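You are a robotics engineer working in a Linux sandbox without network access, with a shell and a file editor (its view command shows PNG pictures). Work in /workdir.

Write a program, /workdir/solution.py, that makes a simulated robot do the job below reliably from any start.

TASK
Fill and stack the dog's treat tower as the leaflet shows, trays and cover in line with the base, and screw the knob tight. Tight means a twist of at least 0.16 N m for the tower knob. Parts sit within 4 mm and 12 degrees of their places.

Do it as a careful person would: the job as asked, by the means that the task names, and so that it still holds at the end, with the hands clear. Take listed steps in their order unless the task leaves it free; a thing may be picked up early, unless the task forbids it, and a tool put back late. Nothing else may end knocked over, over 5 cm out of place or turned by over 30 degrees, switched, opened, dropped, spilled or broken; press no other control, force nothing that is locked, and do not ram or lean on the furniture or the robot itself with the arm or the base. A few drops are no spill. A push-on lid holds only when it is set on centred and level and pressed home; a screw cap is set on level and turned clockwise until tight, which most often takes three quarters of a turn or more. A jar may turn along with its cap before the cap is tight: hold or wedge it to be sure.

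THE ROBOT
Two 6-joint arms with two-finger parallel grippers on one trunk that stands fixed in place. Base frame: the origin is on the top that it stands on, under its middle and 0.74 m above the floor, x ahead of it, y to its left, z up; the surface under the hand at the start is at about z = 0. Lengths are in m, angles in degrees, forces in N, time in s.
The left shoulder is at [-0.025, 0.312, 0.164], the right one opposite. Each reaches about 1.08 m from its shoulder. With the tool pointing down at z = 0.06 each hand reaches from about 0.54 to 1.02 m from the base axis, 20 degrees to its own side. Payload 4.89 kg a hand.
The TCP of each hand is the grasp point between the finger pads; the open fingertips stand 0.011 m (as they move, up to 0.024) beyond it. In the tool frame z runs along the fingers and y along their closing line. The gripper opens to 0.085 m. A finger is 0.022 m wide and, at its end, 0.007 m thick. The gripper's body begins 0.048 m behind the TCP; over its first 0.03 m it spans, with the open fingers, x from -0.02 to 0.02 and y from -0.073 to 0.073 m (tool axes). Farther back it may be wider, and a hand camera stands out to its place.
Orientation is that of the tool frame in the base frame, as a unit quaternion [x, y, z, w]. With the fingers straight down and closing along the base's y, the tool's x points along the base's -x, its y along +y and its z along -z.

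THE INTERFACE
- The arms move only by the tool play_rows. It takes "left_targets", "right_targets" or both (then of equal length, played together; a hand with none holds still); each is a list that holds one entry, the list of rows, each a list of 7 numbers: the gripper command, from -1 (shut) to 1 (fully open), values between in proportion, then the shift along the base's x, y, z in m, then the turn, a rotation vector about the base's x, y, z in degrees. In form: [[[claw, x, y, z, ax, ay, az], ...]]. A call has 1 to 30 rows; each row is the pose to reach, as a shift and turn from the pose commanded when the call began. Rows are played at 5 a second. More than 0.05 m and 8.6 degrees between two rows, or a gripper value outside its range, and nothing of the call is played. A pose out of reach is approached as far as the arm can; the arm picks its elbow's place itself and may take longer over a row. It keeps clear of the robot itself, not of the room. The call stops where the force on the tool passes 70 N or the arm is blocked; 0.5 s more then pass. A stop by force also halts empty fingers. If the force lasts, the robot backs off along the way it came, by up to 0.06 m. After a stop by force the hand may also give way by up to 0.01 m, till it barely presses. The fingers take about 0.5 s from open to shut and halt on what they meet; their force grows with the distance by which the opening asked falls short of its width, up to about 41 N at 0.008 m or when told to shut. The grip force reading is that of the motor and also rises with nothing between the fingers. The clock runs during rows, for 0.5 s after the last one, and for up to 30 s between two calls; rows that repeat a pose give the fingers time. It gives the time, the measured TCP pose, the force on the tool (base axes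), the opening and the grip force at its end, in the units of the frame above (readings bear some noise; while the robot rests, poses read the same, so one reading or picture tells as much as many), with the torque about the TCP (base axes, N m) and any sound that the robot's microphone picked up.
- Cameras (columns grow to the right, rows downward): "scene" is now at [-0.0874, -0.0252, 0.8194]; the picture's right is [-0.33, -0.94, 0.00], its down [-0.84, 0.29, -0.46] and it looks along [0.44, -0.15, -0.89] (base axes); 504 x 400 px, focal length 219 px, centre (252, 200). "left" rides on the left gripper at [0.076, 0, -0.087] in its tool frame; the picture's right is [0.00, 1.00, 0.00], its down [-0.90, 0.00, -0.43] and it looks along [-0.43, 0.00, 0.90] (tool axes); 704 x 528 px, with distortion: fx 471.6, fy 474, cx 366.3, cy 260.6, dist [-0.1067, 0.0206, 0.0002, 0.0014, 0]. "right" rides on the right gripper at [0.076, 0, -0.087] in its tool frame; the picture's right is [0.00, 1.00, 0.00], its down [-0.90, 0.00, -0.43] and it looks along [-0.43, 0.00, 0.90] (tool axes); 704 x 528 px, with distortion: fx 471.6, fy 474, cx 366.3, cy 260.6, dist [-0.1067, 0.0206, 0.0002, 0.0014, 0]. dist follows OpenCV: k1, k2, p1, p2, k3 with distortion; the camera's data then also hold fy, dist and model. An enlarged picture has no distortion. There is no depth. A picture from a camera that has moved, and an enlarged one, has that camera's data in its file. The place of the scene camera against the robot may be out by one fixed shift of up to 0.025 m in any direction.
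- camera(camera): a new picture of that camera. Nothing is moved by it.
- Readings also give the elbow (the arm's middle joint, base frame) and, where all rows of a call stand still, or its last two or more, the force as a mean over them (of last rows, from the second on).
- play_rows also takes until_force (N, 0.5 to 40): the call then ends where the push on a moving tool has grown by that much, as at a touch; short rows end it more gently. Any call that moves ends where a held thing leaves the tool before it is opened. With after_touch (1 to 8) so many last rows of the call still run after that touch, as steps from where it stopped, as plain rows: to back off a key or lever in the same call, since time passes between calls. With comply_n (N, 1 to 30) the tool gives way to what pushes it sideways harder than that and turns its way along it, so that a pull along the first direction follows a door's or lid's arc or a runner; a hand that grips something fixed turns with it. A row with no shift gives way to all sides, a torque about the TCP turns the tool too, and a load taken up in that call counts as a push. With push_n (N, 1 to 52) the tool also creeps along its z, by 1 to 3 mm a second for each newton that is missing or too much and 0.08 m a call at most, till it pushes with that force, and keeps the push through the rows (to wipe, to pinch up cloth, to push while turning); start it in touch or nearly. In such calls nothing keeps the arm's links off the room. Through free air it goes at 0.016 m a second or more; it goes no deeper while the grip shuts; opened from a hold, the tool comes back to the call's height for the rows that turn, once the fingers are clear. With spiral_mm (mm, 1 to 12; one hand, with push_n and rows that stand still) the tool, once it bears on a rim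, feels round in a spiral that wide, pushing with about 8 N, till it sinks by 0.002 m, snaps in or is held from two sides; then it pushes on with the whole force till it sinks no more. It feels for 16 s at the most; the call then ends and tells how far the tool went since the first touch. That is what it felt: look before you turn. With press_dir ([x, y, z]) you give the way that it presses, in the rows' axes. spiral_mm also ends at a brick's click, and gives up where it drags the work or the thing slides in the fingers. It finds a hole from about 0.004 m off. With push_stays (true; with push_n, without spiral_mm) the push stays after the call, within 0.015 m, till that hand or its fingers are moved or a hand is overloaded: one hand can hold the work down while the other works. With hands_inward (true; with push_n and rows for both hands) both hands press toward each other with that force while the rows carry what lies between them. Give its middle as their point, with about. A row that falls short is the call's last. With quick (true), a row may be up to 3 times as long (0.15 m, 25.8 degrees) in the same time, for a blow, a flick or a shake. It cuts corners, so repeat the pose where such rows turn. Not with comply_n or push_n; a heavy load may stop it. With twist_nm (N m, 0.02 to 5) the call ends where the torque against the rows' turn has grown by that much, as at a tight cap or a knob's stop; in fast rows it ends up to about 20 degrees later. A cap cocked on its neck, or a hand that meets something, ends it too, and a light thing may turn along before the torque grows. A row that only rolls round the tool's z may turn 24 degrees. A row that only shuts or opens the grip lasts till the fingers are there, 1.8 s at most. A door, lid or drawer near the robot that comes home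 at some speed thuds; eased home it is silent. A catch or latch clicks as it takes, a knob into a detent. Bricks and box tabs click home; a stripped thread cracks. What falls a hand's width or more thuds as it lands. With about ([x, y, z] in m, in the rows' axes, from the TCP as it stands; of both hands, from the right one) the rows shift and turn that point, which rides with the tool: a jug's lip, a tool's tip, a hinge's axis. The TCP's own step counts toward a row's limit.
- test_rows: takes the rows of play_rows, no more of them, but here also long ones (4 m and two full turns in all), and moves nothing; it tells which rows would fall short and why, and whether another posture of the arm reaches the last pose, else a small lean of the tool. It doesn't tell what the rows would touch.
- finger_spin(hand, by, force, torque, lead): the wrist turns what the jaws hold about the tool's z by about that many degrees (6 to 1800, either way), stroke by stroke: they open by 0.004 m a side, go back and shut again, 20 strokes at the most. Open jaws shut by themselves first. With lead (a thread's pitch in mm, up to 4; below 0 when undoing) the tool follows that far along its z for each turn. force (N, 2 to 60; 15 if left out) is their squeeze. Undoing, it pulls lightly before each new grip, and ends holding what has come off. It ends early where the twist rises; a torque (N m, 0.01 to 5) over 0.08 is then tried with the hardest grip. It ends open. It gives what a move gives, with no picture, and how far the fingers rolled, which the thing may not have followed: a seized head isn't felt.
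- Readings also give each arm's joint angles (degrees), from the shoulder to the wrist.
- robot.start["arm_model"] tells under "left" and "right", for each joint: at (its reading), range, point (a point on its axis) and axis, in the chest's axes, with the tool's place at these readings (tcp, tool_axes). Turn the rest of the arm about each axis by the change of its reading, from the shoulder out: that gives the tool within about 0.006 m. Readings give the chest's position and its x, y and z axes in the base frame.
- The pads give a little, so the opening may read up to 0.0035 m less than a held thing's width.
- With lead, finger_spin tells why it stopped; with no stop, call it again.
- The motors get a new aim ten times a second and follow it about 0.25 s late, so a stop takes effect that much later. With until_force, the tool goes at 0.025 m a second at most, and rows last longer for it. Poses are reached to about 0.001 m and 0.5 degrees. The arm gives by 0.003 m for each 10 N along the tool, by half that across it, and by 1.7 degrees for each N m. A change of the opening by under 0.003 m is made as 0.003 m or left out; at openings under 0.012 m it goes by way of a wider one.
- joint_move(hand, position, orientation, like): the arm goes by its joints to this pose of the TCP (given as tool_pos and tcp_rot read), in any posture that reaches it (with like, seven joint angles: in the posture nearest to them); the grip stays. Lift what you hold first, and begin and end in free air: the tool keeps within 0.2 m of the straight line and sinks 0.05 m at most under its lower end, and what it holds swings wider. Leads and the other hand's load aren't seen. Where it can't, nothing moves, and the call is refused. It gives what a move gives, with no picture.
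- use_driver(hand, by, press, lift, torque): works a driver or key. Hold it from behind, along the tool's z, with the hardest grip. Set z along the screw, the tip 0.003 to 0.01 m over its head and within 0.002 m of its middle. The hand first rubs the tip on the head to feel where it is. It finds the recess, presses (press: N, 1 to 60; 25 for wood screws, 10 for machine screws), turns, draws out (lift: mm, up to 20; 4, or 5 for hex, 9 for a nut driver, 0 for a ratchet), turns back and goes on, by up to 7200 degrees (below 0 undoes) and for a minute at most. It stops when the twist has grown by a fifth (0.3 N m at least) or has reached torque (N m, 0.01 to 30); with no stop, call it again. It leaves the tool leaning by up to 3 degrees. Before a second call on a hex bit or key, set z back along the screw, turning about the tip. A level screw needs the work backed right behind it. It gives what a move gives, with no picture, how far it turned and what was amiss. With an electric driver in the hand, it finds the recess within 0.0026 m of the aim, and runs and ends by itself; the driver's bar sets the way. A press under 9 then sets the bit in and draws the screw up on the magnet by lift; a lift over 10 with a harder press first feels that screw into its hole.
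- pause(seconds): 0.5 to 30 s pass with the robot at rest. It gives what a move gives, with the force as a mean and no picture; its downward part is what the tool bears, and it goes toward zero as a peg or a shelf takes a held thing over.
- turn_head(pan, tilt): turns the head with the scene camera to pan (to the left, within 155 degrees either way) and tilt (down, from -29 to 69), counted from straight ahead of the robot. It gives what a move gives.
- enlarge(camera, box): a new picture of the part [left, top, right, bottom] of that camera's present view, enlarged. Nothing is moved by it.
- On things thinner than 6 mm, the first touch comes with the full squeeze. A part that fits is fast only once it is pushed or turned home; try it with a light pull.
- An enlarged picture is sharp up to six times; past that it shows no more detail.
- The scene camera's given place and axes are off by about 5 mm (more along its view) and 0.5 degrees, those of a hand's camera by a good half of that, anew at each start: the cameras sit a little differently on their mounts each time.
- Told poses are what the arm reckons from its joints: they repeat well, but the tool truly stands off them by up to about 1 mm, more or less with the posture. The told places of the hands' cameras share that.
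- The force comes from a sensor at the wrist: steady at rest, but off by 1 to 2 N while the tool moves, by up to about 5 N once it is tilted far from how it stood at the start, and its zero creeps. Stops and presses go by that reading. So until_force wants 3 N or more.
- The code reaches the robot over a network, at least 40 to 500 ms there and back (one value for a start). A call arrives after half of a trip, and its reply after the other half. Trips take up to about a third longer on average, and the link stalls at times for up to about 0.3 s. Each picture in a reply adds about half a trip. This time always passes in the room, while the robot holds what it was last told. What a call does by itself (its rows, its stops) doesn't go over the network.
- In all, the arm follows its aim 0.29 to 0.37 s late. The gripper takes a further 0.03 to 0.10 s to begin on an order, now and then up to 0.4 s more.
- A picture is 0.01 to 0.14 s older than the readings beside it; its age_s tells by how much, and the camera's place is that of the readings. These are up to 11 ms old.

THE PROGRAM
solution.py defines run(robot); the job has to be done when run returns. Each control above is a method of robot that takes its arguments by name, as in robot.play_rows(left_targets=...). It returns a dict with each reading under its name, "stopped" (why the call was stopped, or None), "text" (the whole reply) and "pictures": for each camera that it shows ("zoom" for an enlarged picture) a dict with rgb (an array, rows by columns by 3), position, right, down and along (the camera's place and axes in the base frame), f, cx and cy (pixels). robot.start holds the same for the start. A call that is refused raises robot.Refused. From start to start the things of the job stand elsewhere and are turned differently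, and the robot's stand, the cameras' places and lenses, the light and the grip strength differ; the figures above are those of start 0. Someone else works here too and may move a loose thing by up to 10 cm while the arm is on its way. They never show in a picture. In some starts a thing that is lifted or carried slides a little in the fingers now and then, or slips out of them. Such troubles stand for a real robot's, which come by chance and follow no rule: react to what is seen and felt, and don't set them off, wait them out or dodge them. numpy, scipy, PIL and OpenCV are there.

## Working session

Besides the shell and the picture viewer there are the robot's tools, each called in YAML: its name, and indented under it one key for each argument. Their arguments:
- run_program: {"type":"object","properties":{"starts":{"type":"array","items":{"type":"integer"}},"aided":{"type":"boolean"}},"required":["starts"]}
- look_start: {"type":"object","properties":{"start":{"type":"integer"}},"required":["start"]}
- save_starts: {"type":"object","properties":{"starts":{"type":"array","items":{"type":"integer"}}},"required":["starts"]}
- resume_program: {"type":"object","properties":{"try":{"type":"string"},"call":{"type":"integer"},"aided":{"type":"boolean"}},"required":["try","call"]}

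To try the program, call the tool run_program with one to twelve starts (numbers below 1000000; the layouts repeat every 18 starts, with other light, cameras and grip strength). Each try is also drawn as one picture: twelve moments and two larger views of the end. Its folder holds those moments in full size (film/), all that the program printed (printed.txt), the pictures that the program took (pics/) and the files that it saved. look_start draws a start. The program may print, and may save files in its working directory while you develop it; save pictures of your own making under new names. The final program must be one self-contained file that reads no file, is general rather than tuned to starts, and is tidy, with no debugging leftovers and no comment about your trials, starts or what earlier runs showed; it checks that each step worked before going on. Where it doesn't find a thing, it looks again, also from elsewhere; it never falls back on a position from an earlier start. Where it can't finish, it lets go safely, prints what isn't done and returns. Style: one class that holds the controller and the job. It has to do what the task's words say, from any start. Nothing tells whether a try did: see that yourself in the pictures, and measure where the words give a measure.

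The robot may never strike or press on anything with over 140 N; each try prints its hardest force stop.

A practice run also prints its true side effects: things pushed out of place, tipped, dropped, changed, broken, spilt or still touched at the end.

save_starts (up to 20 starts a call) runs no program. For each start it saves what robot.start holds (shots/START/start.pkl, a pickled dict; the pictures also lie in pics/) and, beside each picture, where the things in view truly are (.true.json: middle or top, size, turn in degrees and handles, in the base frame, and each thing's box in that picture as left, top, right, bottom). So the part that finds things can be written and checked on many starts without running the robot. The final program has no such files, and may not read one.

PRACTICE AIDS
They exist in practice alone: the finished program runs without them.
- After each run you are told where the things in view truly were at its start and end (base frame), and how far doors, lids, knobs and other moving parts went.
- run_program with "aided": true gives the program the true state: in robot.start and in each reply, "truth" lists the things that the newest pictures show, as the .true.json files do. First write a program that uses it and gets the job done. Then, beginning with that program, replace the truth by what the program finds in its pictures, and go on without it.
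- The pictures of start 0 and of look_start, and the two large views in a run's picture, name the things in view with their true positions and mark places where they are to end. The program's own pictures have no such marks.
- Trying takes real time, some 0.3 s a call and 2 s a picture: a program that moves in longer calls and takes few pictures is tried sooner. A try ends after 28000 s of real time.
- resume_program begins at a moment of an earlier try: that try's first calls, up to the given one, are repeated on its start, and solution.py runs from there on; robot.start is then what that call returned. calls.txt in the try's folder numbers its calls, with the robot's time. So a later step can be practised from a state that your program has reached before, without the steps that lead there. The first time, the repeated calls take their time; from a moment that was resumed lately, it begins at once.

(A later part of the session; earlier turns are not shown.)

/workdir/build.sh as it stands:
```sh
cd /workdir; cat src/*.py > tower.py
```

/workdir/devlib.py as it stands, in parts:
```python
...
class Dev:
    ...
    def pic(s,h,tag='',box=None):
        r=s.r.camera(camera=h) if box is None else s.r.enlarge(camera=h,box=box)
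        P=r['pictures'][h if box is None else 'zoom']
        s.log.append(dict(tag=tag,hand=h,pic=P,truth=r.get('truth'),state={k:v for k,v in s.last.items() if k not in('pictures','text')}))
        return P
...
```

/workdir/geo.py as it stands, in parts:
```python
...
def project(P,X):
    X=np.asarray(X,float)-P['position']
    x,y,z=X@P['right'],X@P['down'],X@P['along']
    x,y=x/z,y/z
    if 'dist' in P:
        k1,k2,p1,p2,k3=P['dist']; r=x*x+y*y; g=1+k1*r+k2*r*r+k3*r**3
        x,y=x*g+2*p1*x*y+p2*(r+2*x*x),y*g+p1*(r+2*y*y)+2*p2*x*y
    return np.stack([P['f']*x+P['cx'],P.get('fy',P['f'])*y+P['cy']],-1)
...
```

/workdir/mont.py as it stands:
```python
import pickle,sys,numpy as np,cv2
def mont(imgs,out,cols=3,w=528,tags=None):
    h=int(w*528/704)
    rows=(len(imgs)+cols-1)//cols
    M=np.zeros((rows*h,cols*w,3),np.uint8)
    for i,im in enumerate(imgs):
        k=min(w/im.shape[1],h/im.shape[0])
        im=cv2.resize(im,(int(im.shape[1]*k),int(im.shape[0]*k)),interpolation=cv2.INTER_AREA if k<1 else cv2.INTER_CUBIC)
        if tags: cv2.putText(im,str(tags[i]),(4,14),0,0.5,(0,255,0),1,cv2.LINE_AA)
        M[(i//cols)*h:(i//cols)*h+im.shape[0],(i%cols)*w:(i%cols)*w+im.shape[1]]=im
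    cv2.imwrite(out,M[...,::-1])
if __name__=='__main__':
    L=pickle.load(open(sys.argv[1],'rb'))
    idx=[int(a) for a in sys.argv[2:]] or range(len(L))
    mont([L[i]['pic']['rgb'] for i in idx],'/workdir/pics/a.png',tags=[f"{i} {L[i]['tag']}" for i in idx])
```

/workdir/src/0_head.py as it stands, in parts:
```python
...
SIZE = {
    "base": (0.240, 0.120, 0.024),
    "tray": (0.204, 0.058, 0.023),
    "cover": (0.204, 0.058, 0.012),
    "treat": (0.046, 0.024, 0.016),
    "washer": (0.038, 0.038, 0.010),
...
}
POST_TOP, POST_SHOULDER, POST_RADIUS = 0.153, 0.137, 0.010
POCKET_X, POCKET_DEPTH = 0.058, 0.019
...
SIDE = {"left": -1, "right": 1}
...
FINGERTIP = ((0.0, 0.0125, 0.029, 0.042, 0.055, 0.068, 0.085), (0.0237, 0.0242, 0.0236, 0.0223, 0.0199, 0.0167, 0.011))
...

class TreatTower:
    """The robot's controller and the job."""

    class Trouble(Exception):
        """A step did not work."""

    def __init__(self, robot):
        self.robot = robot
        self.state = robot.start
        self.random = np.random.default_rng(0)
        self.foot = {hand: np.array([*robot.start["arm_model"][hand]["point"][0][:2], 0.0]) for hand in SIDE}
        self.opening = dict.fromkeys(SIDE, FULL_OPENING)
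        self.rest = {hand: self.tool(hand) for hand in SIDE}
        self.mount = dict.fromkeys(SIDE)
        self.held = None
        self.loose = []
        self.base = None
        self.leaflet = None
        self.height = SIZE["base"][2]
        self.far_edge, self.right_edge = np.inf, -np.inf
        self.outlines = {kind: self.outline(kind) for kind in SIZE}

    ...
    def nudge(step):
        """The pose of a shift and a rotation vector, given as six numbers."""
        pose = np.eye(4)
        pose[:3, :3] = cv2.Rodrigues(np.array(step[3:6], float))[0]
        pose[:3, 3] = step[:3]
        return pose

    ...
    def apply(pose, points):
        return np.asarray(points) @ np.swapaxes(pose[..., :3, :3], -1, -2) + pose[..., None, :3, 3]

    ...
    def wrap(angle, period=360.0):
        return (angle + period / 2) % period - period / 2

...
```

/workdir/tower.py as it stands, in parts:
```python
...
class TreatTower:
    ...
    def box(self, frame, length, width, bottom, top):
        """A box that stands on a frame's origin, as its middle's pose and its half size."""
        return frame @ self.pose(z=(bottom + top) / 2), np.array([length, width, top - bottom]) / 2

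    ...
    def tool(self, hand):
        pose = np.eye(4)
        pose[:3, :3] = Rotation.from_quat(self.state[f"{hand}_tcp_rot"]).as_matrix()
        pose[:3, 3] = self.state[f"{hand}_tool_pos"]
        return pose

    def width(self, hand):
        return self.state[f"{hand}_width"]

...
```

View /workdir/pics/a.png

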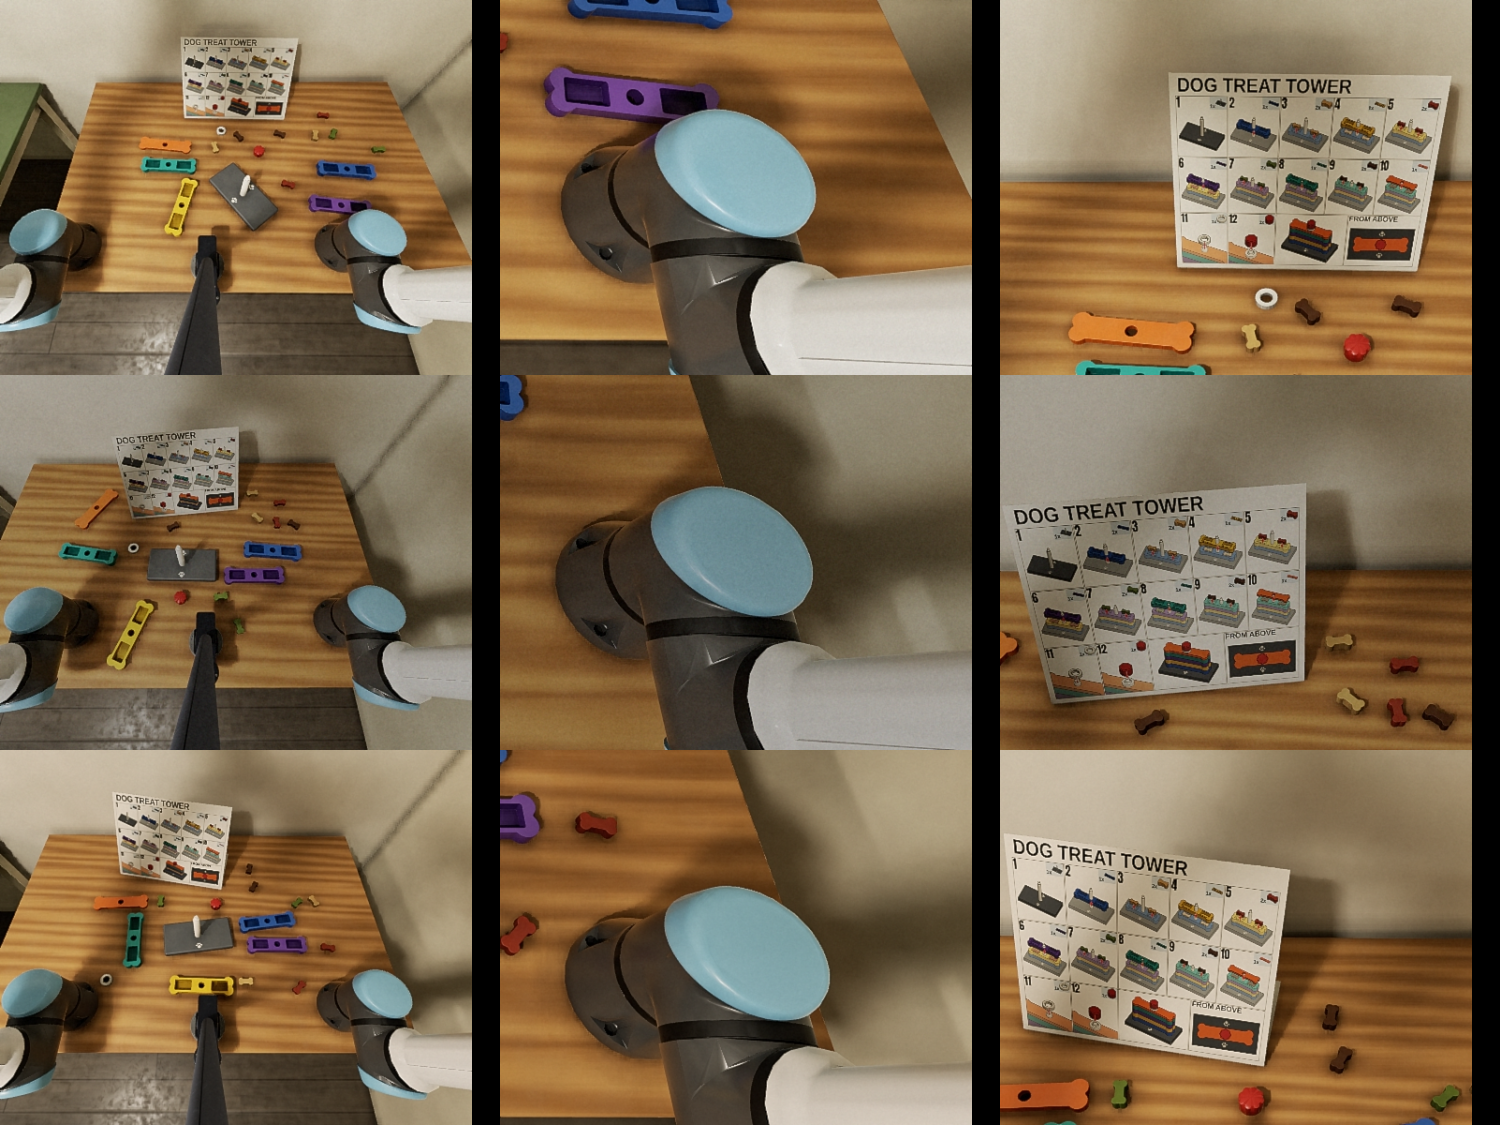

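```bash
cd /workdir
cat > src/3_see.py <<'E'
    # ---------------------------------------------------------------- seeing

    @staticmethod
    def outline(kind):
        """Points on a part's edges, with their outward normals and the radius to which the edge is rounded.

        An edge with facing 1 shows only from in front of its wall, and one with -1 only from behind it."""
        def oval(x, y, a, b, step):
            angles = np.linspace(0, 2 * np.pi, max(10, int(np.pi * (a + b) / step)), endpoint=False)
            normals = np.c_[np.cos(angles) / a, np.sin(angles) / b]
            return np.c_[x + a * np.cos(angles), y + b * np.sin(angles), normals / np.linalg.norm(normals, axis=1)[:, None]]

        def oblong(x, a, b, step, corner):
            us, vs = (np.linspace(corner - half, half - corner, int(2 * half / step)) for half in (a, b))
            return np.array([(x + u, side * b, 0, side) for u in us for side in (-1, 1)]
                            + [(x + side * a, v, side, 0) for v in vs for side in (-1, 1)])

        def lobed(core, inside_core, centres, radius, step):
            rim = np.concatenate([oval(x, y, radius, radius, step) for x, y in centres])
            rim = np.concatenate([core, rim[~inside_core(rim)]])
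            return rim[np.linalg.norm(rim[:, None, :2] - centres, axis=2).min(1) > radius - 1e-6]

        def bone(x, y, radius, waist, step):
            return lobed(oblong(0, x, waist, step, 0), lambda p: (np.abs(p[:, 0]) < x) & (np.abs(p[:, 1]) < waist),
                         np.array([(i * x, j * y) for i in (-1, 1) for j in (-1, 1)]), radius, step)

        top = SIZE[kind][2]
        if kind == "base":
            plate = oblong(0, 0.115, 0.055, 0.006, 0.003)
            marks = [(0, 0.046, 0.0055, 0.0052)] + [(i * x, y, 0.0023, 0.0031) for i in (-1, 1)
                                                    for x, y in ((0.003, 0.035), (0.008, 0.040))]
            paws = np.concatenate([oval(x, j * y, a, b, 0.0015) for x, y, a, b in marks for j in (-1, 1)])
            loops = [(plate, top - 0.005, 0.005, -1), (plate, 0.005, 0.005, 1), (paws, top, 0, 0)]
        else:
            holes = [oval(0, 0, 0.0105, 0.0105, 0.003)]
            if kind == "treat":
                rim, holes = bone(0.016, 0.005, 0.007, 0.0075, 0.0015), []
            elif kind == "washer":
                rim, holes = oval(0, 0, 0.019, 0.019, 0.002), [oval(0, 0, 0.0125, 0.0125, 0.003)]
            elif kind == "knob":
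                angles = np.radians(np.arange(0, 360, 45))
                rim, holes = lobed(oval(0, 0, 0.018, 0.018, 0.0015), lambda p: np.hypot(p[:, 0], p[:, 1]) < 0.018,
                                   0.015 * np.c_[np.cos(angles), np.sin(angles)], 0.006, 0.0015), []
            else:
                rim = bone(0.085, 0.012, 0.017, 0.0225, 0.003)
                if kind == "tray":
                    holes += [oblong(i * POCKET_X, 0.027, 0.0165, 0.003, 0.003) for i in (-1, 1)]
            loops = [(rim, top, 0, 0), (rim[::2], 0, 0, 1)] + [(hole, top, 0, 0) for hole in holes]
        table = np.concatenate([np.c_[loop[:, :2], [z] * len(loop), loop[:, 2:], [(0, rounding, facing)] * len(loop)]
                                for loop, z, rounding, facing in loops])
        return SimpleNamespace(points=table[:, :3], normals=table[:, 3:6], rounding=table[:, 6], facing=table[:, 7])

    def view(self, picture, camera):
        """A picture with its camera's corrected pose, its colour gradients, and the fingers that stand in it."""
        told = np.eye(4)
        told[:3, :3] = Rotation.from_matrix(np.c_[picture["right"], picture["down"], picture["along"]]).as_matrix()
        told[:3, 3] = picture["position"]
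        tone = cv2.GaussianBlur(np.log(picture["rgb"].astype(np.float32) + 24), (0, 0), 0.8)
        gradient = [cv2.Sobel(tone, cv2.CV_32F, i, 1 - i, scale=0.125) for i in (1, 0)]
        fingers = []
        if camera in SIDE:
            half = self.width(camera) / 2
            tip = np.interp(2 * half, *FINGERTIP)
            for side in (-1, 1):
                fingers += [self.box(self.tool(camera) @ self.pose(y=side * (half + aside)), length, thickness, tip - back, tip - front)
                            for aside, length, thickness, back, front in ((0.004, 0.024, 0.011, 0.045, -0.001),
                                                                          (0.016, 0.034, 0.036, 0.09, 0.036))]
        return SimpleNamespace(
            rgb=picture["rgb"], tone=tone, gradient=gradient, noise=np.median(np.linalg.norm(gradient[0][::4, ::4], axis=2)),
            told=told, pose=told @ self.nudge(self.mount[camera]), fingers=fingers,
            matrix=np.array([[picture["f"], 0, picture["cx"]], [0, picture.get("fy", picture["f"]), picture["cy"]]]),
            dist=picture.get("dist", np.zeros(5)))

    def look(self, camera):
        return self.view(self.robot.camera(camera=camera)["pictures"][camera], camera)

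    @staticmethod
    def project(view, points, camera=None):
        camera = view.pose if camera is None else camera
        local = (points - camera[:3, 3]) @ camera[:3, :3]
        x, y = np.moveaxis(np.clip(local[..., :2] / np.maximum(local[..., 2:], 1e-3), -1.5, 1.5), -1, 0)
        k1, k2, p1, p2, k3 = view.dist
        r = x * x + y * y
        gain = 1 + r * (k1 + r * (k2 + r * k3))
        bent = [x * gain + 2 * p1 * x * y + p2 * (r + 2 * x * x), y * gain + p1 * (r + 2 * y * y) + 2 * p2 * x * y]
        return np.stack(bent, -1) @ view.matrix[:, :2] + view.matrix[:, 2]

    @staticmethod
    def sample(image, pixels):
        return cv2.remap(image, pixels.astype(np.float32), None, cv2.INTER_LINEAR, borderMode=cv2.BORDER_REPLICATE)

    def in_sight(self, view, points, blockers=()):
        """Which points lie in the picture, with neither a finger nor one of the boxes in front of them."""
        pixels = self.project(view, points)
        seen = np.all((pixels > 3) & (pixels < np.array(view.rgb.shape[1::-1]) - 4), -1)
        for middle, half in (*view.fingers, *blockers):
            eye = (view.pose[:3, 3] - middle[:3, 3]) @ middle[:3, :3]
            rays = (points - view.pose[:3, 3]) @ middle[:3, :3] + 1e-12
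            near, far = (-np.sign(rays) * half - eye) / rays, (np.sign(rays) * half - eye) / rays
            seen &= np.maximum(near.max(-1), 0) > np.minimum(far.min(-1), 0.995)
        return seen

    def match_edges(self, view, kind, pose, reach, blockers):
        """For each visible point of a part's outline, the picture's edge across it within reach pixels."""
        outline = self.outlines[kind]
        rays = outline.points - self.apply(np.linalg.inv(pose), view.pose[None, :3, 3])
        tangents = np.cross([0, 0, 1], outline.normals)
        across = np.cross(rays, tangents)
        points = outline.points + across * (outline.rounding / np.linalg.norm(across, axis=1))[:, None]
        shown = outline.facing * np.sum(rays * outline.normals, 1) <= 0
        seen = shown & self.in_sight(view, self.apply(pose, points), blockers)
        if seen.sum() < 12:
            return None
        pixels = self.project(view, self.apply(pose, points[seen]))
        along = self.project(view, self.apply(pose, points[seen] + 0.001 * tangents[seen])) - pixels
        normals = along[:, ::-1] * [1, -1] / np.linalg.norm(along, axis=1)[:, None]
        steps = np.arange(-reach - 0.5, reach + 0.51, 0.5)
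        gx, gy = (self.sample(g, pixels[:, None] + steps[:, None] * normals[:, None]) for g in view.gradient)
        nx, ny = normals.T[:, :, None, None]
        strength = np.linalg.norm(gx * nx + gy * ny, axis=2)
        sharp = (strength - 1.5 * np.linalg.norm(gx * ny - gy * nx, axis=2))[:, 1:-1] / view.noise
        before, middle, after = strength[:, :-2], strength[:, 1:-1], strength[:, 2:]
        peaks = (middle > before) & (middle >= after) & (sharp > 1.2)
        merit = peaks * np.clip(sharp, 0, 25) ** 0.5 * np.exp(-0.5 * (steps[1:-1] / (0.6 * reach)) ** 2)
        best = np.arange(len(pixels)), merit.argmax(1)
        curve = np.minimum(before[best] - 2 * middle[best] + after[best], -1e-9)
        offsets = steps[1:-1][best[1]] + 0.25 * np.clip((before[best] - after[best]) / curve, -1, 1)
        weights = peaks[best] * np.clip(sharp[best] / 6, 0, 1) * np.where(outline.facing[seen] > 0, 0.3, 1)
        return SimpleNamespace(points=points[seen], normals=normals, targets=pixels + offsets[:, None] * normals,
                               offsets=offsets, weights=weights, main=outline.facing[seen] <= 0, share=seen.sum() / shown.sum())

    def edge_errors(self, view, edges, pose, camera=None):
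        return np.sum((self.project(view, self.apply(pose, edges.points), camera) - edges.targets) * edges.normals, 1)

    def fit(self, view, kind, guess, reach=0.003, freedom=LYING, blockers=()):
        """Fits a part's outline to the picture, from a guess that is within about reach metres.

        freedom tells how far, in metres and radians, the part may be off the guess along and about its axes.
        The result has the pose, the share of the outline in sight and the share of that which matches; or it is None."""
        pixel = np.linalg.norm(guess[:3, 3] - view.pose[:3, 3]) / view.matrix[0, 0]
        freedom, shares = np.array(freedom), np.zeros(6)
        fine = max(1.5, 0.0006 / pixel)
        for span in np.geomspace(max(reach / pixel, fine), fine, 5):
            edges = self.match_edges(view, kind, guess @ self.nudge(shares * freedom), np.ceil(2 * span) / 2, blockers)
            if edges is None:
                return None
            for scale in (0.6 * span, 0.35 * span):
                errors, *nearby = (self.edge_errors(view, edges, guess @ self.nudge((shares + step) * freedom))
                                   for step in np.r_[np.zeros((1, 6)), 0.01 * np.eye(6)])
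                slopes = (np.array(nearby) - errors) / 0.01
                weighted = slopes * edges.weights / (1 + (errors / scale) ** 2) / (4 * scale**2)
                shares -= np.linalg.solve(weighted @ slopes.T + np.eye(6), weighted @ errors + shares)
        pose = guess @ self.nudge(shares * freedom)
        hits = (np.abs(self.edge_errors(view, edges, pose)) < 0.7 * fine) * np.minimum(2 * edges.weights, 1)
        return SimpleNamespace(kind=kind, pose=pose, score=hits[edges.main].sum() / max(edges.main.sum(), 12),
                               share=edges.share, edges=edges)

    def search(self, view, kind, centre, radius, freedom=LYING, blockers=()):
        """The parts of a kind that lie level within a square about a point (x, y, z of their underside), best first."""
        length, _, height = SIZE[kind]
        cell = 0.0025 if length > 0.1 else 0.0012
        margin = int(length * 0.6 / cell) + 3
        count = int(radius / cell) + margin
        xs = np.arange(-count, count + 1) * cell
        plane = np.stack(np.broadcast_arrays(xs, xs[:, None], height), -1) + centre
        blur = 0.4 * cell * view.matrix[0, 0] / np.linalg.norm(view.pose[:3, 3] - centre)
        flat = self.sample(cv2.GaussianBlur(view.tone, (0, 0), blur), self.project(view, plane))
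        gx, gy = (cv2.Sobel(flat, cv2.CV_32F, i, 1 - i, scale=0.125) for i in (1, 0))
        field = np.sum((gx + 1j * gy) ** 2, 2)
        field *= self.in_sight(view, plane, blockers) / (np.abs(field) + 0.035**2)
        field = cv2.GaussianBlur(np.dstack([field.real, field.imag]).astype(np.float32), (0, 0), 0.6)

        outline = self.outlines[kind]
        points, normals = (array[outline.facing <= 0] @ [1, 1j, 0] for array in (outline.points, outline.normals))
        points += normals * outline.rounding[outline.facing <= 0]
        yaws = np.arange(0, SYMMETRY[kind], 3 if length > 0.1 else 7.5)
        scores = []
        for turn in np.exp(1j * np.radians(yaws)):
            stencil = np.zeros((2 * margin + 1,) * 2, complex)
            cells = np.round(points * turn / cell) + margin * (1 + 1j)
            np.add.at(stencil, (cells.imag.astype(int), cells.real.astype(int)), (normals * turn) ** 2 / len(points))
            scores.append(cv2.matchTemplate(field, np.dstack([stencil.real, stencil.imag]).astype(np.float32), cv2.TM_CCORR))
        best, found = np.max(scores, 0), []
        for _ in range(14 if kind == "treat" else 6):
            row, column = np.unravel_index(best.argmax(), best.shape)
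            if best[row, column] < 0.13:
                break
            cv2.circle(best, (int(column), int(row)), int(0.02 / cell), 0, -1)
            yaw = yaws[np.argmax([score[row, column] for score in scores])]
            guess = self.pose(*np.add(centre, [xs[column + margin], xs[row + margin], 0]), yaw)
            part = self.fit(view, kind, guess, 1.6 * cell, freedom, blockers)
            if part is not None and part.score > GOOD_FIT and part.share > 0.45:
                part.colour = self.colour(view, part)
                found.append(part)
        return sorted(found, key=lambda part: -part.score)

    def colour(self, view, part):
        spots = {"base": (0.08, 0.03), "tray": (0.092, 0.012), "cover": (0.06, 0.012), "treat": (0.015, 0.005),
                 "washer": (0.011, 0.011), "knob": (0.007, 0.007)}[part.kind]
        points = self.apply(part.pose, [(i * spots[0], j * spots[1], SIZE[part.kind][2]) for i in (-1, 1) for j in (-1, 1)])
        points = points[self.in_sight(view, points)]
        if not len(points):
            return None
        pixels = self.project(view, points)[:, None] + [(i, j) for i in (-1, 0, 1) for j in (-1, 0, 1)]
        return np.median(self.sample(view.rgb, pixels), (0, 1))

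E
python3 - <<'E'
p='src/0_head.py'; s=open(p).read()
s=s.replace("self.mount = dict.fromkeys(SIDE)","self.mount = {camera: np.zeros(6) for camera in (*SIDE, \"scene\")}")
s=s.replace("for kind in SIZE}","for kind in SYMMETRY}")
s=s.replace("POST_TOP, POST_SHOULDER","SYMMETRY = {\"base\": 180, \"tray\": 180, \"cover\": 180, \"treat\": 180, \"washer\": 1, \"knob\": 45}\nPOST_TOP, POST_SHOULDER",1)
s=s.replace("\n\nclass TreatTower","""
# How far a part may be off a guess, along and about its own axes (m and radians).
LYING = (0.01, 0.01, 0.0003, 0.0005, 0.0005, 0.2)
ROUGH = (0.01, 0.01, 0.015, 0.005, 0.005, 0.2)
GOOD_FIT = 0.5


class TreatTower""",1)
open(p,'w').write(s)
E
sh build.sh
cat > vt.py <<'E'
import pickle,numpy as np,time,sys
from types import SimpleNamespace
from tower import *
def mk(s=0): return TreatTower(SimpleNamespace(start=pickle.load(open(f'/workdir/shots/{s}/start.pkl','rb'))))
def kind_of(n):
    for k in SIZE:
        if k in n: return k
def settool(T,h,tool,w=0.085):
    T.state=dict(T.state); T.state[h+'_tool_pos']=tool[:3,3]; T.state[h+'_tcp_rot']=Rotation.from_matrix(tool[:3,:3]).as_quat(); T.state[h+'_width']=w
def draw(T,v,parts,k=1):
    im=cv2.resize(v.rgb,None,fx=k,fy=k,interpolation=cv2.INTER_CUBIC)
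    for p in parts:
        uv=T.project(v,T.apply(p.pose,p.edges.points)); e=np.abs(T.edge_errors(v,p.edges,p.pose))
        for (a,b),x,w in zip(uv,e,p.edges.weights): cv2.circle(im,(int(((a+.5)*k-.5)*16),int(((b+.5)*k-.5)*16)),10,(0,255,0) if x<1.2 and w>0.1 else (255,0,255),-1,cv2.LINE_AA,4)
    return im
E
python3 - <<'E'
from vt import *
for s in (0,5,9):
    L=pickle.load(open(f'runs/008_start{s}/log.pkl','rb')); T=mk(s)
    TR=L[1]['truth']; res={}; t0=time.time(); fp=[]
    cs=[(x,y) for x in (0.12,0.36,0.6) for y in (-0.54,-0.18,0.18,0.5)]
    for l,c in zip(L[2:14],cs):
        v=T.view(l['pic'],'scene')
        for k in SYMMETRY:
            for p in T.search(v,k,[*c,0],0.2,ROUGH):
                d=[(np.hypot(*(p.pose[:2,3]-t['centre'][:2])),i) for i,t in enumerate(TR) if kind_of(t['name'])==k]
                if d and min(d)[0]<0.04: res.setdefault(min(d)[1],[]).append(p)
                else: fp.append((k,round(p.score,2),round(p.share,2),np.round(p.pose[:3,3],2).tolist(),p.colour.tolist()))
    print('start',s,time.time()-t0,v.noise); print(fp)
    for i,t in enumerate(TR):
        if i not in res: print('  MISS',t['name']); continue
        p=max(res[i],key=lambda p:p.score*p.share)
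        print('  ',t['name'][:14],len(res[i]),round(p.score,2),round(p.share,2),np.round((p.pose[:3,3]-[*t['centre'][:2],0])*1e3),round(T.wrap(T.yaw(p.pose)-t['yaw'],SYMMETRY[p.kind])),p.colour)
E
```

```text
start 0 17.457258224487305 0.007903629
[('cover', np.float64(0.85), np.float64(1.0), [0.21, -0.45, 0.02], [21.5, 8.5, 21.0]), ('cover', np.float64(0.51), np.float64(1.0), [0.28, -0.72, 0.0], [173.5, 123.5, 61.0]), ('treat', np.float64(0.61), np.float64(1.0), [0.21, -0.39, 0.01], [47.5, 24.5, 66.0]), ('knob', np.float64(0.51), np.float64(1.0), [0.2, -0.51, -0.0], [18.0, 8.0, 17.0]), ('cover', np.float64(0.99), np.float64(1.0), [0.21, 0.09, 0.02], [152.5, 106.0, 18.5]), ('treat', np.float64(0.52), np.float64(1.0), [0.03, -0.02, -0.01], [11.0, 10.0, 8.0]), ('cover', np.float64(0.99), np.float64(1.0), [0.34, -0.51, 0.02], [8.0, 27.0, 64.5]), ('cover', np.float64(0.84), np.float64(1.0), [0.2, -0.45, 0.02], [25.0, 12.0, 27.5]), ('treat', np.float64(0.54), np.float64(1.0), [0.21, -0.52, 0.01], [7.5, 3.0, 12.5]), ('treat', np.float64(0.52), np.float64(1.0), [0.35, -0.45, -0.0], [12.0, 31.5, 69.0]), ('knob', np.float64(0.51), np.float64(1.0), [0.34, -0.56, 0.0], [10.0, 29.5, 67.0]), ('washer', np.float64(0.54), np.float64(1.0), [0.43, -0.19, 0.0], [152.0, 38.5, 20.5]), ('tray', np.float64(0.63), np.float64(1.0), [0.47, 0.17, -0.01], [218.0, 131.0, 50.0]), ('cover', np.float64(0.99), np.float64(1.0), [0.37, 0.15, 0.02], [9.0, 75.0, 64.0]), ('cover', np.float64(0.98), np.float64(0.76), [0.21, 0.09, 0.02], [147.0, 102.5, 17.0]), ('cover', np.float64(0.52), np.float64(1.0), [0.36, 0.13, 0.02], [8.0, 78.0, 68.0]), ('treat', np.float64(0.66), np.float64(1.0), [0.37, 0.09, 0.0], [20.0, 91.0, 78.0]), ('cover', np.float64(0.51), np.float64(1.0), [0.79, -0.65, 0.0], [140.5, 93.5, 45.0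]), ('cover', np.float64(0.55), np.float64(0.84), [0.59, -0.04, 0.0], [162.5, 111.5, 56.0]), ('treat', np.float64(0.51), np.float64(1.0), [0.72, -0.05, -0.0], [145.5, 93.0, 79.5]), ('knob', np.float64(0.5), np.float64(1.0), [0.78, -0.32, -0.0], [119.0, 69.5, 37.0]), ('tray', np.float64(0.62), np.float64(1.0), [0.46, 0.17, -0.01], [218.0, 131.0, 51.0]), ('cover', np.float64(0.55), np.float64(0.82), [0.58, 0.03, 0.01], [169.5, 125.0, 68.5]), ('treat', np.float64(0.52), np.float64(1.0), [0.74, 0.04, -0.0], [206.0, 198.5, 181.5]), ('treat', np.float64(0.52), np.float64(1.0), [0.61, -0.01, 0.0], [132.5, 112.0, 84.5])]
   tower base 2 0.98 0.96 [16.  1. -2.] 0 [97.  94.  86.5]
   blue swing tra 1 1.0 1.0 [ 9.  4. 13.] 0 [ 56.5  92.  149.5]
   beige bone tre 2 0.97 1.0 [18. -4.  1.] 0 [187.  148.5  76.5]
   beige bone tre 2 0.9 1.0 [15.  2.  4.] 0 [198. 164.  89.]
   yellow swing t 3 0.99 1.0 [13.  3.  7.] 0 [222. 196.  54.]
   red bone treat 2 0.89 1.0 [18. -1. -4.] 0 [136.5  47.   27.5]
   red bone treat 1 0.86 1.0 [17. -4.  4.] 1 [140.   49.   27.5]
   purple swing t 2 0.87 1.0 [ 9.  4. 13.] 0 [107.5  67.  130. ]
   green bone tre 2 0.93 1.0 [17. -4.  2.] -1 [ 91. 101.  33.]
   green bone tre 2 0.87 1.0 [16. -6.  3.] 0 [ 93. 103.  33.]
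   teal swing tra 1 1.0 1.0 [13.  2.  6.] 0 [ 59. 173. 155.]
   brown bone tre 2 0.84 1.0 [16.  1.  3.] 0 [75. 42. 20.]
   brown bone tre 2 0.79 1.0 [20. -2. -3.] 0 [81. 45. 23.]
   orange tower c 2 1.0 1.0 [15.  3.  4.] 0 [218.5 133.   50.5]
   thick washer 2 0.72 1.0 [12.  1.  8.] 0 [212. 205. 190.]
   tower knob 2 0.84 1.0 [15.  1.  0.] 0 [182.   47.5  34. ]
start 5 16.639440536499023 0.009594465
[('treat', np.float64(0.51), np.float64(1.0), [0.03, -0.57, -0.0], [13.0, 12.0, 8.0]), ('cover', np.float64(0.97), np.float64(1.0), [0.22, -0.15, 0.03], [26.0, 8.0, 44.0]), ('cover', np.float64(0.51), np.float64(1.0), [0.23, -0.14, 0.01], [12.0, 5.0, 21.0]), ('treat', np.float64(0.51), np.float64(1.0), [0.23, -0.1, 0.0], [40.5, 23.0, 57.0]), ('cover', np.float64(0.97), np.float64(1.0), [0.04, 0.24, 0.02], [120.0, 84.5, 14.0]), ('cover', np.float64(0.55), np.float64(0.87), [0.02, 0.25, 0.02], [55.5, 30.5, 2.0]), ('treat', np.float64(0.53), np.float64(1.0), [0.1, 0.22, -0.01], [133.0, 99.5, 20.0]), ('treat', np.float64(0.51), np.float64(0.85), [0.3, 0.35, 0.0], [37.0, 98.0, 83.0]), ('cover', np.float64(0.98), np.float64(0.82), [0.31, 0.44, 0.02], [3.5, 38.0, 30.5]), ('treat', np.float64(0.5), np.float64(1.0), [0.02, 0.6, -0.0], [17.5, 15.5, 13.0]), ('cover', np.float64(0.98), np.float64(1.0), [0.32, -0.23, 0.03], [4.0, 21.0, 58.5]), ('cover', np.float64(0.95), np.float64(1.0), [0.22, -0.15, 0.03], [28.0, 8.0, 46.0]), ('cover', np.float64(0.51), np.float64(1.0), [0.32, -0.25, 0.02], [4.0, 23.0, 61.5]), ('treat', np.float64(0.55), np.float64(1.0), [0.23, -0.1, 0.0], [47.5, 26.0, 65.0]), ('treat', np.float64(0.52), np.float64(1.0), [0.22, -0.22, 0.02], [39.0, 20.5, 56.5]), ('treat', np.float64(0.5), np.float64(1.0), [0.32, -0.18, 0.01], [13.0, 33.0, 70.5]), ('treat', np.float64(0.54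), np.float64(1.0), [0.55, 0.1, 0.0], [48.5, 44.5, 42.5]), ('treat', np.float64(0.5), np.float64(1.0), [0.55, 0.07, -0.0], [44.0, 44.0, 37.0]), ('tray', np.float64(0.62), np.float64(0.96), [0.51, 0.45, 0.01], [170.5, 99.0, 37.5]), ('cover', np.float64(0.99), np.float64(1.0), [0.31, 0.43, 0.02], [3.0, 34.0, 28.0]), ('treat', np.float64(0.54), np.float64(1.0), [0.69, -0.08, 0.0], [86.0, 111.0, 95.5]), ('treat', np.float64(0.67), np.float64(1.0), [0.59, 0.1, -0.0], [124.0, 31.0, 22.0]), ('treat', np.float64(0.53), np.float64(1.0), [0.65, 0.14, 0.0], [103.0, 93.5, 83.0]), ('treat', np.float64(0.5), np.float64(1.0), [0.54, 0.07, 0.0], [48.0, 39.5, 42.0]), ('tray', np.float64(0.61), np.float64(1.0), [0.51, 0.45, 0.01], [169.0, 99.5, 38.0]), ('treat', np.float64(0.54), np.float64(1.0), [0.76, 0.31, 0.0], [25.0, 23.0, 18.5]), ('treat', np.float64(0.52), np.float64(1.0), [0.62, 0.32, -0.0], [59.0, 51.0, 39.5])]
   tower base 2 0.76 1.0 [13. 12.  2.] 0 [74. 73. 68.]
   blue swing tra 1 0.99 1.0 [ 9. 10. 15.] 0 [ 45.5  77.5 128. ]
   beige bone tre 1 0.94 1.0 [17. 10.  8.] 0 [137. 105.  52.]
   beige bone tre 2 0.96 1.0 [13. 10.  9.] 1 [151.  124.5  66. ]
   yellow swing t 1 0.98 1.0 [ 6.  8. 10.] 0 [179.5 160.   50. ]
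   red bone treat 2 0.88 1.0 [20.  7.  4.] 0 [102.   33.   17.5]
   red bone treat 2 0.91 1.0 [16.  7.  5.] 0 [108.  36.  20.]
   purple swing t 3 0.99 1.0 [ 8. 10. 15.] 0 [ 92.   56.  113.5]
   green bone tre 1 0.95 1.0 [11.  7. -4.] 0 [68.  76.5 24.5]
   green bone tre 2 0.89 1.0 [12.  9.  1.] 0 [ 92.5 104.   39. ]
   teal swing tra 2 0.99 1.0 [ 5. 10. 14.] 0 [ 41.  117.5 103.5]
   brown bone tre 2 0.78 1.0 [18.  6.  3.] -1 [58. 31. 13.]
   brown bone tre 2 0.93 1.0 [15. 13.  3.] 0 [63.5 35.5 19. ]
   orange tower c 3 0.96 1.0 [ 6. 12. 16.] 1 [170.5 100.5  36.5]
   thick washer 1 0.66 1.0 [ 9. 12. 10.] 0 [149.5 142.  125. ]
   tower knob 1 0.75 1.0 [11. 11. -4.] 0 [148.   38.5  28.5]
start 9 18.32469391822815 0.005213774
[('cover', np.float64(0.53), np.float64(1.0), [0.25, -0.52, 0.0], [148.0, 96.5, 45.0]), ('treat', np.float64(0.53), np.float64(1.0), [-0.01, -0.58, 0.0], [20.0, 17.0, 12.0]), ('cover', np.float64(1.0), np.float64(0.63), [0.11, 0.03, 0.02], [82.0, 49.0, 3.0]), ('cover', np.float64(0.99), np.float64(1.0), [0.25, -0.23, 0.03], [34.0, 12.0, 52.0]), ('treat', np.float64(0.58), np.float64(1.0), [0.24, -0.18, 0.01], [49.0, 25.0, 68.0]), ('treat', np.float64(0.51), np.float64(1.0), [0.25, -0.3, 0.0], [50.0, 25.5, 67.5]), ('cover', np.float64(0.99), np.float64(0.81), [0.11, 0.03, 0.03], [94.5, 59.0, 5.0]), ('cover', np.float64(0.99), np.float64(0.7), [0.27, 0.26, 0.03], [7.0, 40.0, 29.0]), ('cover', np.float64(0.65), np.float64(0.72), [0.1, 0.0, 0.03], [114.5, 75.5, 6.0]), ('treat', np.float64(0.53), np.float64(1.0), [0.0, 0.57, 0.0], [10.0, 9.0, 7.0]), ('cover', np.float64(0.52), np.float64(1.0), [0.25, -0.52, 0.0], [149.0, 97.5, 46.0]), ('washer', np.float64(0.53), np.float64(1.0), [0.43, -0.41, -0.0], [95.5, 60.0, 20.5]), ('cover', np.float64(0.98), np.float64(1.0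), [0.34, -0.21, 0.02], [9.0, 30.0, 67.0]), ('cover', np.float64(0.97), np.float64(1.0), [0.25, -0.23, 0.02], [34.0, 11.5, 53.0]), ('treat', np.float64(0.57), np.float64(1.0), [0.33, -0.16, 0.01], [18.5, 41.0, 84.0]), ('treat', np.float64(0.55), np.float64(1.0), [0.25, -0.18, 0.01], [52.5, 28.5, 71.0]), ('treat', np.float64(0.55), np.float64(1.0), [0.25, -0.3, 0.0], [49.5, 26.5, 66.0]), ('tray', np.float64(0.6), np.float64(1.0), [0.43, 0.34, 0.0], [196.5, 101.0, 38.5]), ('cover', np.float64(0.98), np.float64(1.0), [0.27, 0.26, 0.03], [8.0, 30.5, 20.5]), ('cover', np.float64(0.54), np.float64(1.0), [0.29, 0.27, 0.02], [2.0, 21.5, 14.0]), ('tray', np.float64(0.6), np.float64(0.85), [0.43, 0.34, 0.0], [205.0, 109.0, 41.0]), ('cover', np.float64(0.51), np.float64(1.0), [0.37, 0.44, -0.0], [169.5, 120.5, 61.5]), ('cover', np.float64(0.56), np.float64(1.0), [0.79, -0.52, -0.0], [80.0, 54.0, 29.5]), ('cover', np.float64(0.51), np.float64(0.89), [0.77, -0.38, -0.01], [101.5, 61.5, 25.0]), ('treat', np.float64(0.55), np.float64(1.0), [0.8, -0.11, -0.0], [31.0, 22.5, 11.0]), ('treat', np.float64(0.54), np.float64(1.0), [0.66, 0.0, -0.0], [139.5, 129.5, 113.5]), ('washer', np.float64(0.5), np.float64(1.0), [0.42, -0.03, -0.0], [154.5, 40.5, 24.5]), ('tray', np.float64(0.62), np.float64(0.75), [0.43, 0.34, 0.0], [189.0, 93.0, 36.0]), ('treat', np.float64(0.56), np.float64(1.0), [0.63, 0.16, -0.0], [141.0, 34.0, 19.5]), ('treat', np.float64(0.56), np.float64(1.0), [0.7, 0.16, 0.0], [102.0, 82.0, 81.5]), ('treat', np.float64(0.54), np.float64(1.0), [0.7, 0.19, -0.0], [96.0, 89.0, 72.0]), ('treat', np.float64(0.53), np.float64(1.0), [0.72, 0.28, -0.0], [91.0, 81.0, 66.5]), ('treat', np.float64(0.51), np.float64(1.0), [0.7, 0.07, -0.0], [100.0, 133.0, 110.0]), ('tray', np.float64(0.62),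 np.float64(1.0), [0.43, 0.34, 0.0], [196.0, 99.5, 37.5]), ('cover', np.float64(0.52), np.float64(1.0), [0.78, 0.53, -0.0], [170.0, 117.5, 58.5]), ('treat', np.float64(0.53), np.float64(1.0), [0.75, 0.37, -0.0], [156.5, 126.5, 73.0])]
   tower base 2 0.58 0.89 [-12.   5.   8.] 0 [95.5 92.  83. ]
   blue swing tra 2 0.99 1.0 [-15.   4.  11.] 0 [ 54.5  91.  148.5]
   beige bone tre 2 0.97 1.0 [-11.   0.   3.] 0 [169.  125.5  61. ]
   beige bone tre 1 0.96 1.0 [-13.   4.   4.] -1 [197. 160.  87.]
   yellow swing t 3 1.0 0.82 [-15.   4.  15.] 0 [217. 183.  45.]
   red bone treat 1 0.9 1.0 [-13.   2.  -1.] 0 [128.5  42.   24. ]
   red bone treat 2 0.88 1.0 [-14.   1.   3.] -1 [117.  38.  19.]
   purple swing t 2 1.0 1.0 [-15.   4.  12.] 0 [111.   69.  130.5]
   green bone tre 4 0.95 1.0 [-8. -2. -2.] 0 [82. 91. 28.]
   green bone tre 2 0.95 1.0 [-6.  7.  1.] 0 [ 99. 109.  36.]
   teal swing tra 2 0.99 1.0 [-14.   5.  15.] 0 [ 44.  124.5 101.5]
   brown bone tre 1 0.9 1.0 [-8.  1.  3.] -1 [64. 33. 13.]
   brown bone tre 2 0.94 1.0 [-11.   3.   5.] -1 [69.  37.  16.5]
   orange tower c 4 0.98 1.0 [-12.   5.  14.] 0 [185.5  88.5  34. ]
   thick washer 2 0.72 1.0 [-12.   7.  10.] 0 [165.5 151.5 121. ]
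   tower knob 2 0.77 1.0 [-11.   4.   4.] -1 [182.  46.  32.]
```

```bash
cd /workdir
python3 - <<'E'
from vt import *
from mont import mont
T=mk(11); L=pickle.load(open('runs/007_start11/log.pkl','rb')); L6=pickle.load(open('runs/006_start11/log.pkl','rb'))
def V(l):
    T.state=l['state']; return T.view(l['pic'],l['hand'])
FREE=(0.01,0.01,0.01,0.02,0.02,0.2)
def calib(ls,pawonly):
    vs=[V(l) for l in ls]; fits=[]
    for v in vs:
        b=T.fit(v,'base',T.pose(.185,.103,0,180),0.009,FREE,[T.box(T.pose(.185,.103),.02,.02,0,.153)]); fits.append(b)
    def f(x):
        B=T.pose(x[6],x[7],x[8],180+np.degrees(x[9]))
        return np.concatenate([T.edge_errors(v,b.edges,B,v.told@T.nudge(x[:6]))*np.sqrt(b.edges.weights)*((np.abs(b.edges.points[:,2]-0.024)<1e-6)|(not pawonly)) for v,b in zip(vs,fits)])
    s=least_squares(f,np.r_[np.zeros(6),.185,.103,0,0],loss='cauchy',f_scale=0.5,x_scale=0.001)
    print([round(float(b.score),2) for b in fits],np.round(s.x[:3]*1e3,2),np.round(np.degrees(s.x[3:6]),2),np.round(s.x[6:]*1e3,2))
    return s.x,vs,fits
x,vs,fits=calib(L[:11],True); calib(L[:11],False); calib(L[:6],True); calib(L[5:11],True)
T.mount['right']=x[:6]; B=T.pose(x[6],x[7],x[8],180+np.degrees(x[9]))
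def report(v,e,pose,groups):
    err=-T.edge_errors(v,e,pose)*np.linalg.norm(pose[:3,3]-v.pose[:3,3])/v.matrix[0,0]*1e3
    return {k:(round(float(np.median(err[m&(e.weights>0.1)])),2) if (m&(e.weights>0.1)).sum()>3 else None) for k,m in groups.items()}
for l in L[:11:2]:
    v=V(l); e=T.match_edges(v,'base',B,4,[]); z=e.points[:,2]; paw=np.abs(z-.024)<1e-6
    print(report(v,e,B,dict(paw=paw,topend=~paw&e.main&(np.abs(e.points[:,0])>.1145),topside=~paw&e.main&(np.abs(e.points[:,0])<.1145),bot=~e.main)))
ims=[]
for i,k,c in [(7,'knob',(.419,-.049)),(9,'knob',(.419,-.049)),(11,'washer',(.3,-.007)),(11,'treat',(.236,-.051)),(9,'treat',(.491,-.063)),(14,'tray',(.382,-.204))]:
    v=V(L6[i]); 
    if i==11 and k=='treat': v=V(L6[10])
    ps=T.search(v,k,[*c,0],0.02)
    if not ps: print('none',k); continue
    p=ps[0]; r=np.hypot(*p.edges.points[:,:2].T)
    print(k,round(p.score,2),np.round(p.pose[:3,3]*1e3,1),report(v,T.match_edges(v,k,p.pose,4,[]),p.pose,dict(out=p.edges.main&(r>.0135),inn=p.edges.main&(r<.0135),bot=~p.edges.main)))
    u=T.project(v,T.apply(p.pose,p.edges.points)); a=(u.min(0)-10).clip(0).astype(int); b=(u.max(0)+10).astype(int)
    ims.append(draw(T,v,[p],3)[a[1]*3:b[1]*3,a[0]*3:b[0]*3])
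mont(ims,'pics/a.png',w=500)
E
```

```text
[1.0, 1.0, 0.99, 0.99, 1.0, 1.0, 0.99, 1.0, 0.98, 0.99, 0.99] [-0.86 -6.4  -2.41] [-0.63 -0.22 -0.06] [185.08 103.31   1.21  -1.12]
[1.0, 1.0, 0.99, 0.99, 1.0, 1.0, 0.99, 1.0, 0.98, 0.99, 0.99] [-0.65 -6.68 -0.57] [-0.7  -0.26 -0.04] [185.12 103.27   1.28  -1.41]
[1.0, 1.0, 0.99, 0.99, 1.0, 1.0] [ 1.05 -5.57 -2.03] [-0.46 -0.58 -0.06] [185.12 103.25   0.88  -1.58]
[1.0, 0.99, 1.0, 0.98, 0.99, 0.99] [-3.69 -5.34 -2.74] [-0.45  0.27 -0.49] [184.9  103.52   1.24   7.92]
{'paw': -0.01, 'topend': -0.31, 'topside': -0.47, 'bot': -1.57}
{'paw': 0.03, 'topend': -1.1, 'topside': -0.65, 'bot': None}
{'paw': 0.04, 'topend': -1.2, 'topside': 0.06, 'bot': -1.48}
{'paw': 0.11, 'topend': -0.77, 'topside': 0.16, 'bot': -0.64}
{'paw': 0.09, 'topend': 0.11, 'topside': -0.25, 'bot': -0.2}
{'paw': 0.12, 'topend': 0.07, 'topside': -0.21, 'bot': -0.93}
knob 0.68 [ 4.194e+02 -4.900e+01  1.000e-01] {'out': -0.13, 'inn': None, 'bot': None}
knob 0.69 [415.9 -49.1  -0. ] {'out': -0.0, 'inn': None, 'bot': 0.23}
washer 0.58 [300.4  -6.9   0. ] {'out': -0.45, 'inn': -0.07, 'bot': -0.75}
treat 0.74 [233.4 -51.3   0. ] {'out': 0.01, 'inn': 0.27, 'bot': 0.21}
treat 0.76 [ 4.933e+02 -6.280e+01  1.000e-01] {'out': -0.13, 'inn': 0.07, 'bot': -0.04}Traceback (most recent call last):
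  File "<stdin>", line 32, in <module>
  File "<stdin>", line 21, in report
ValueError: operands could not be broadcast together with shapes (297,) (296,) 
```

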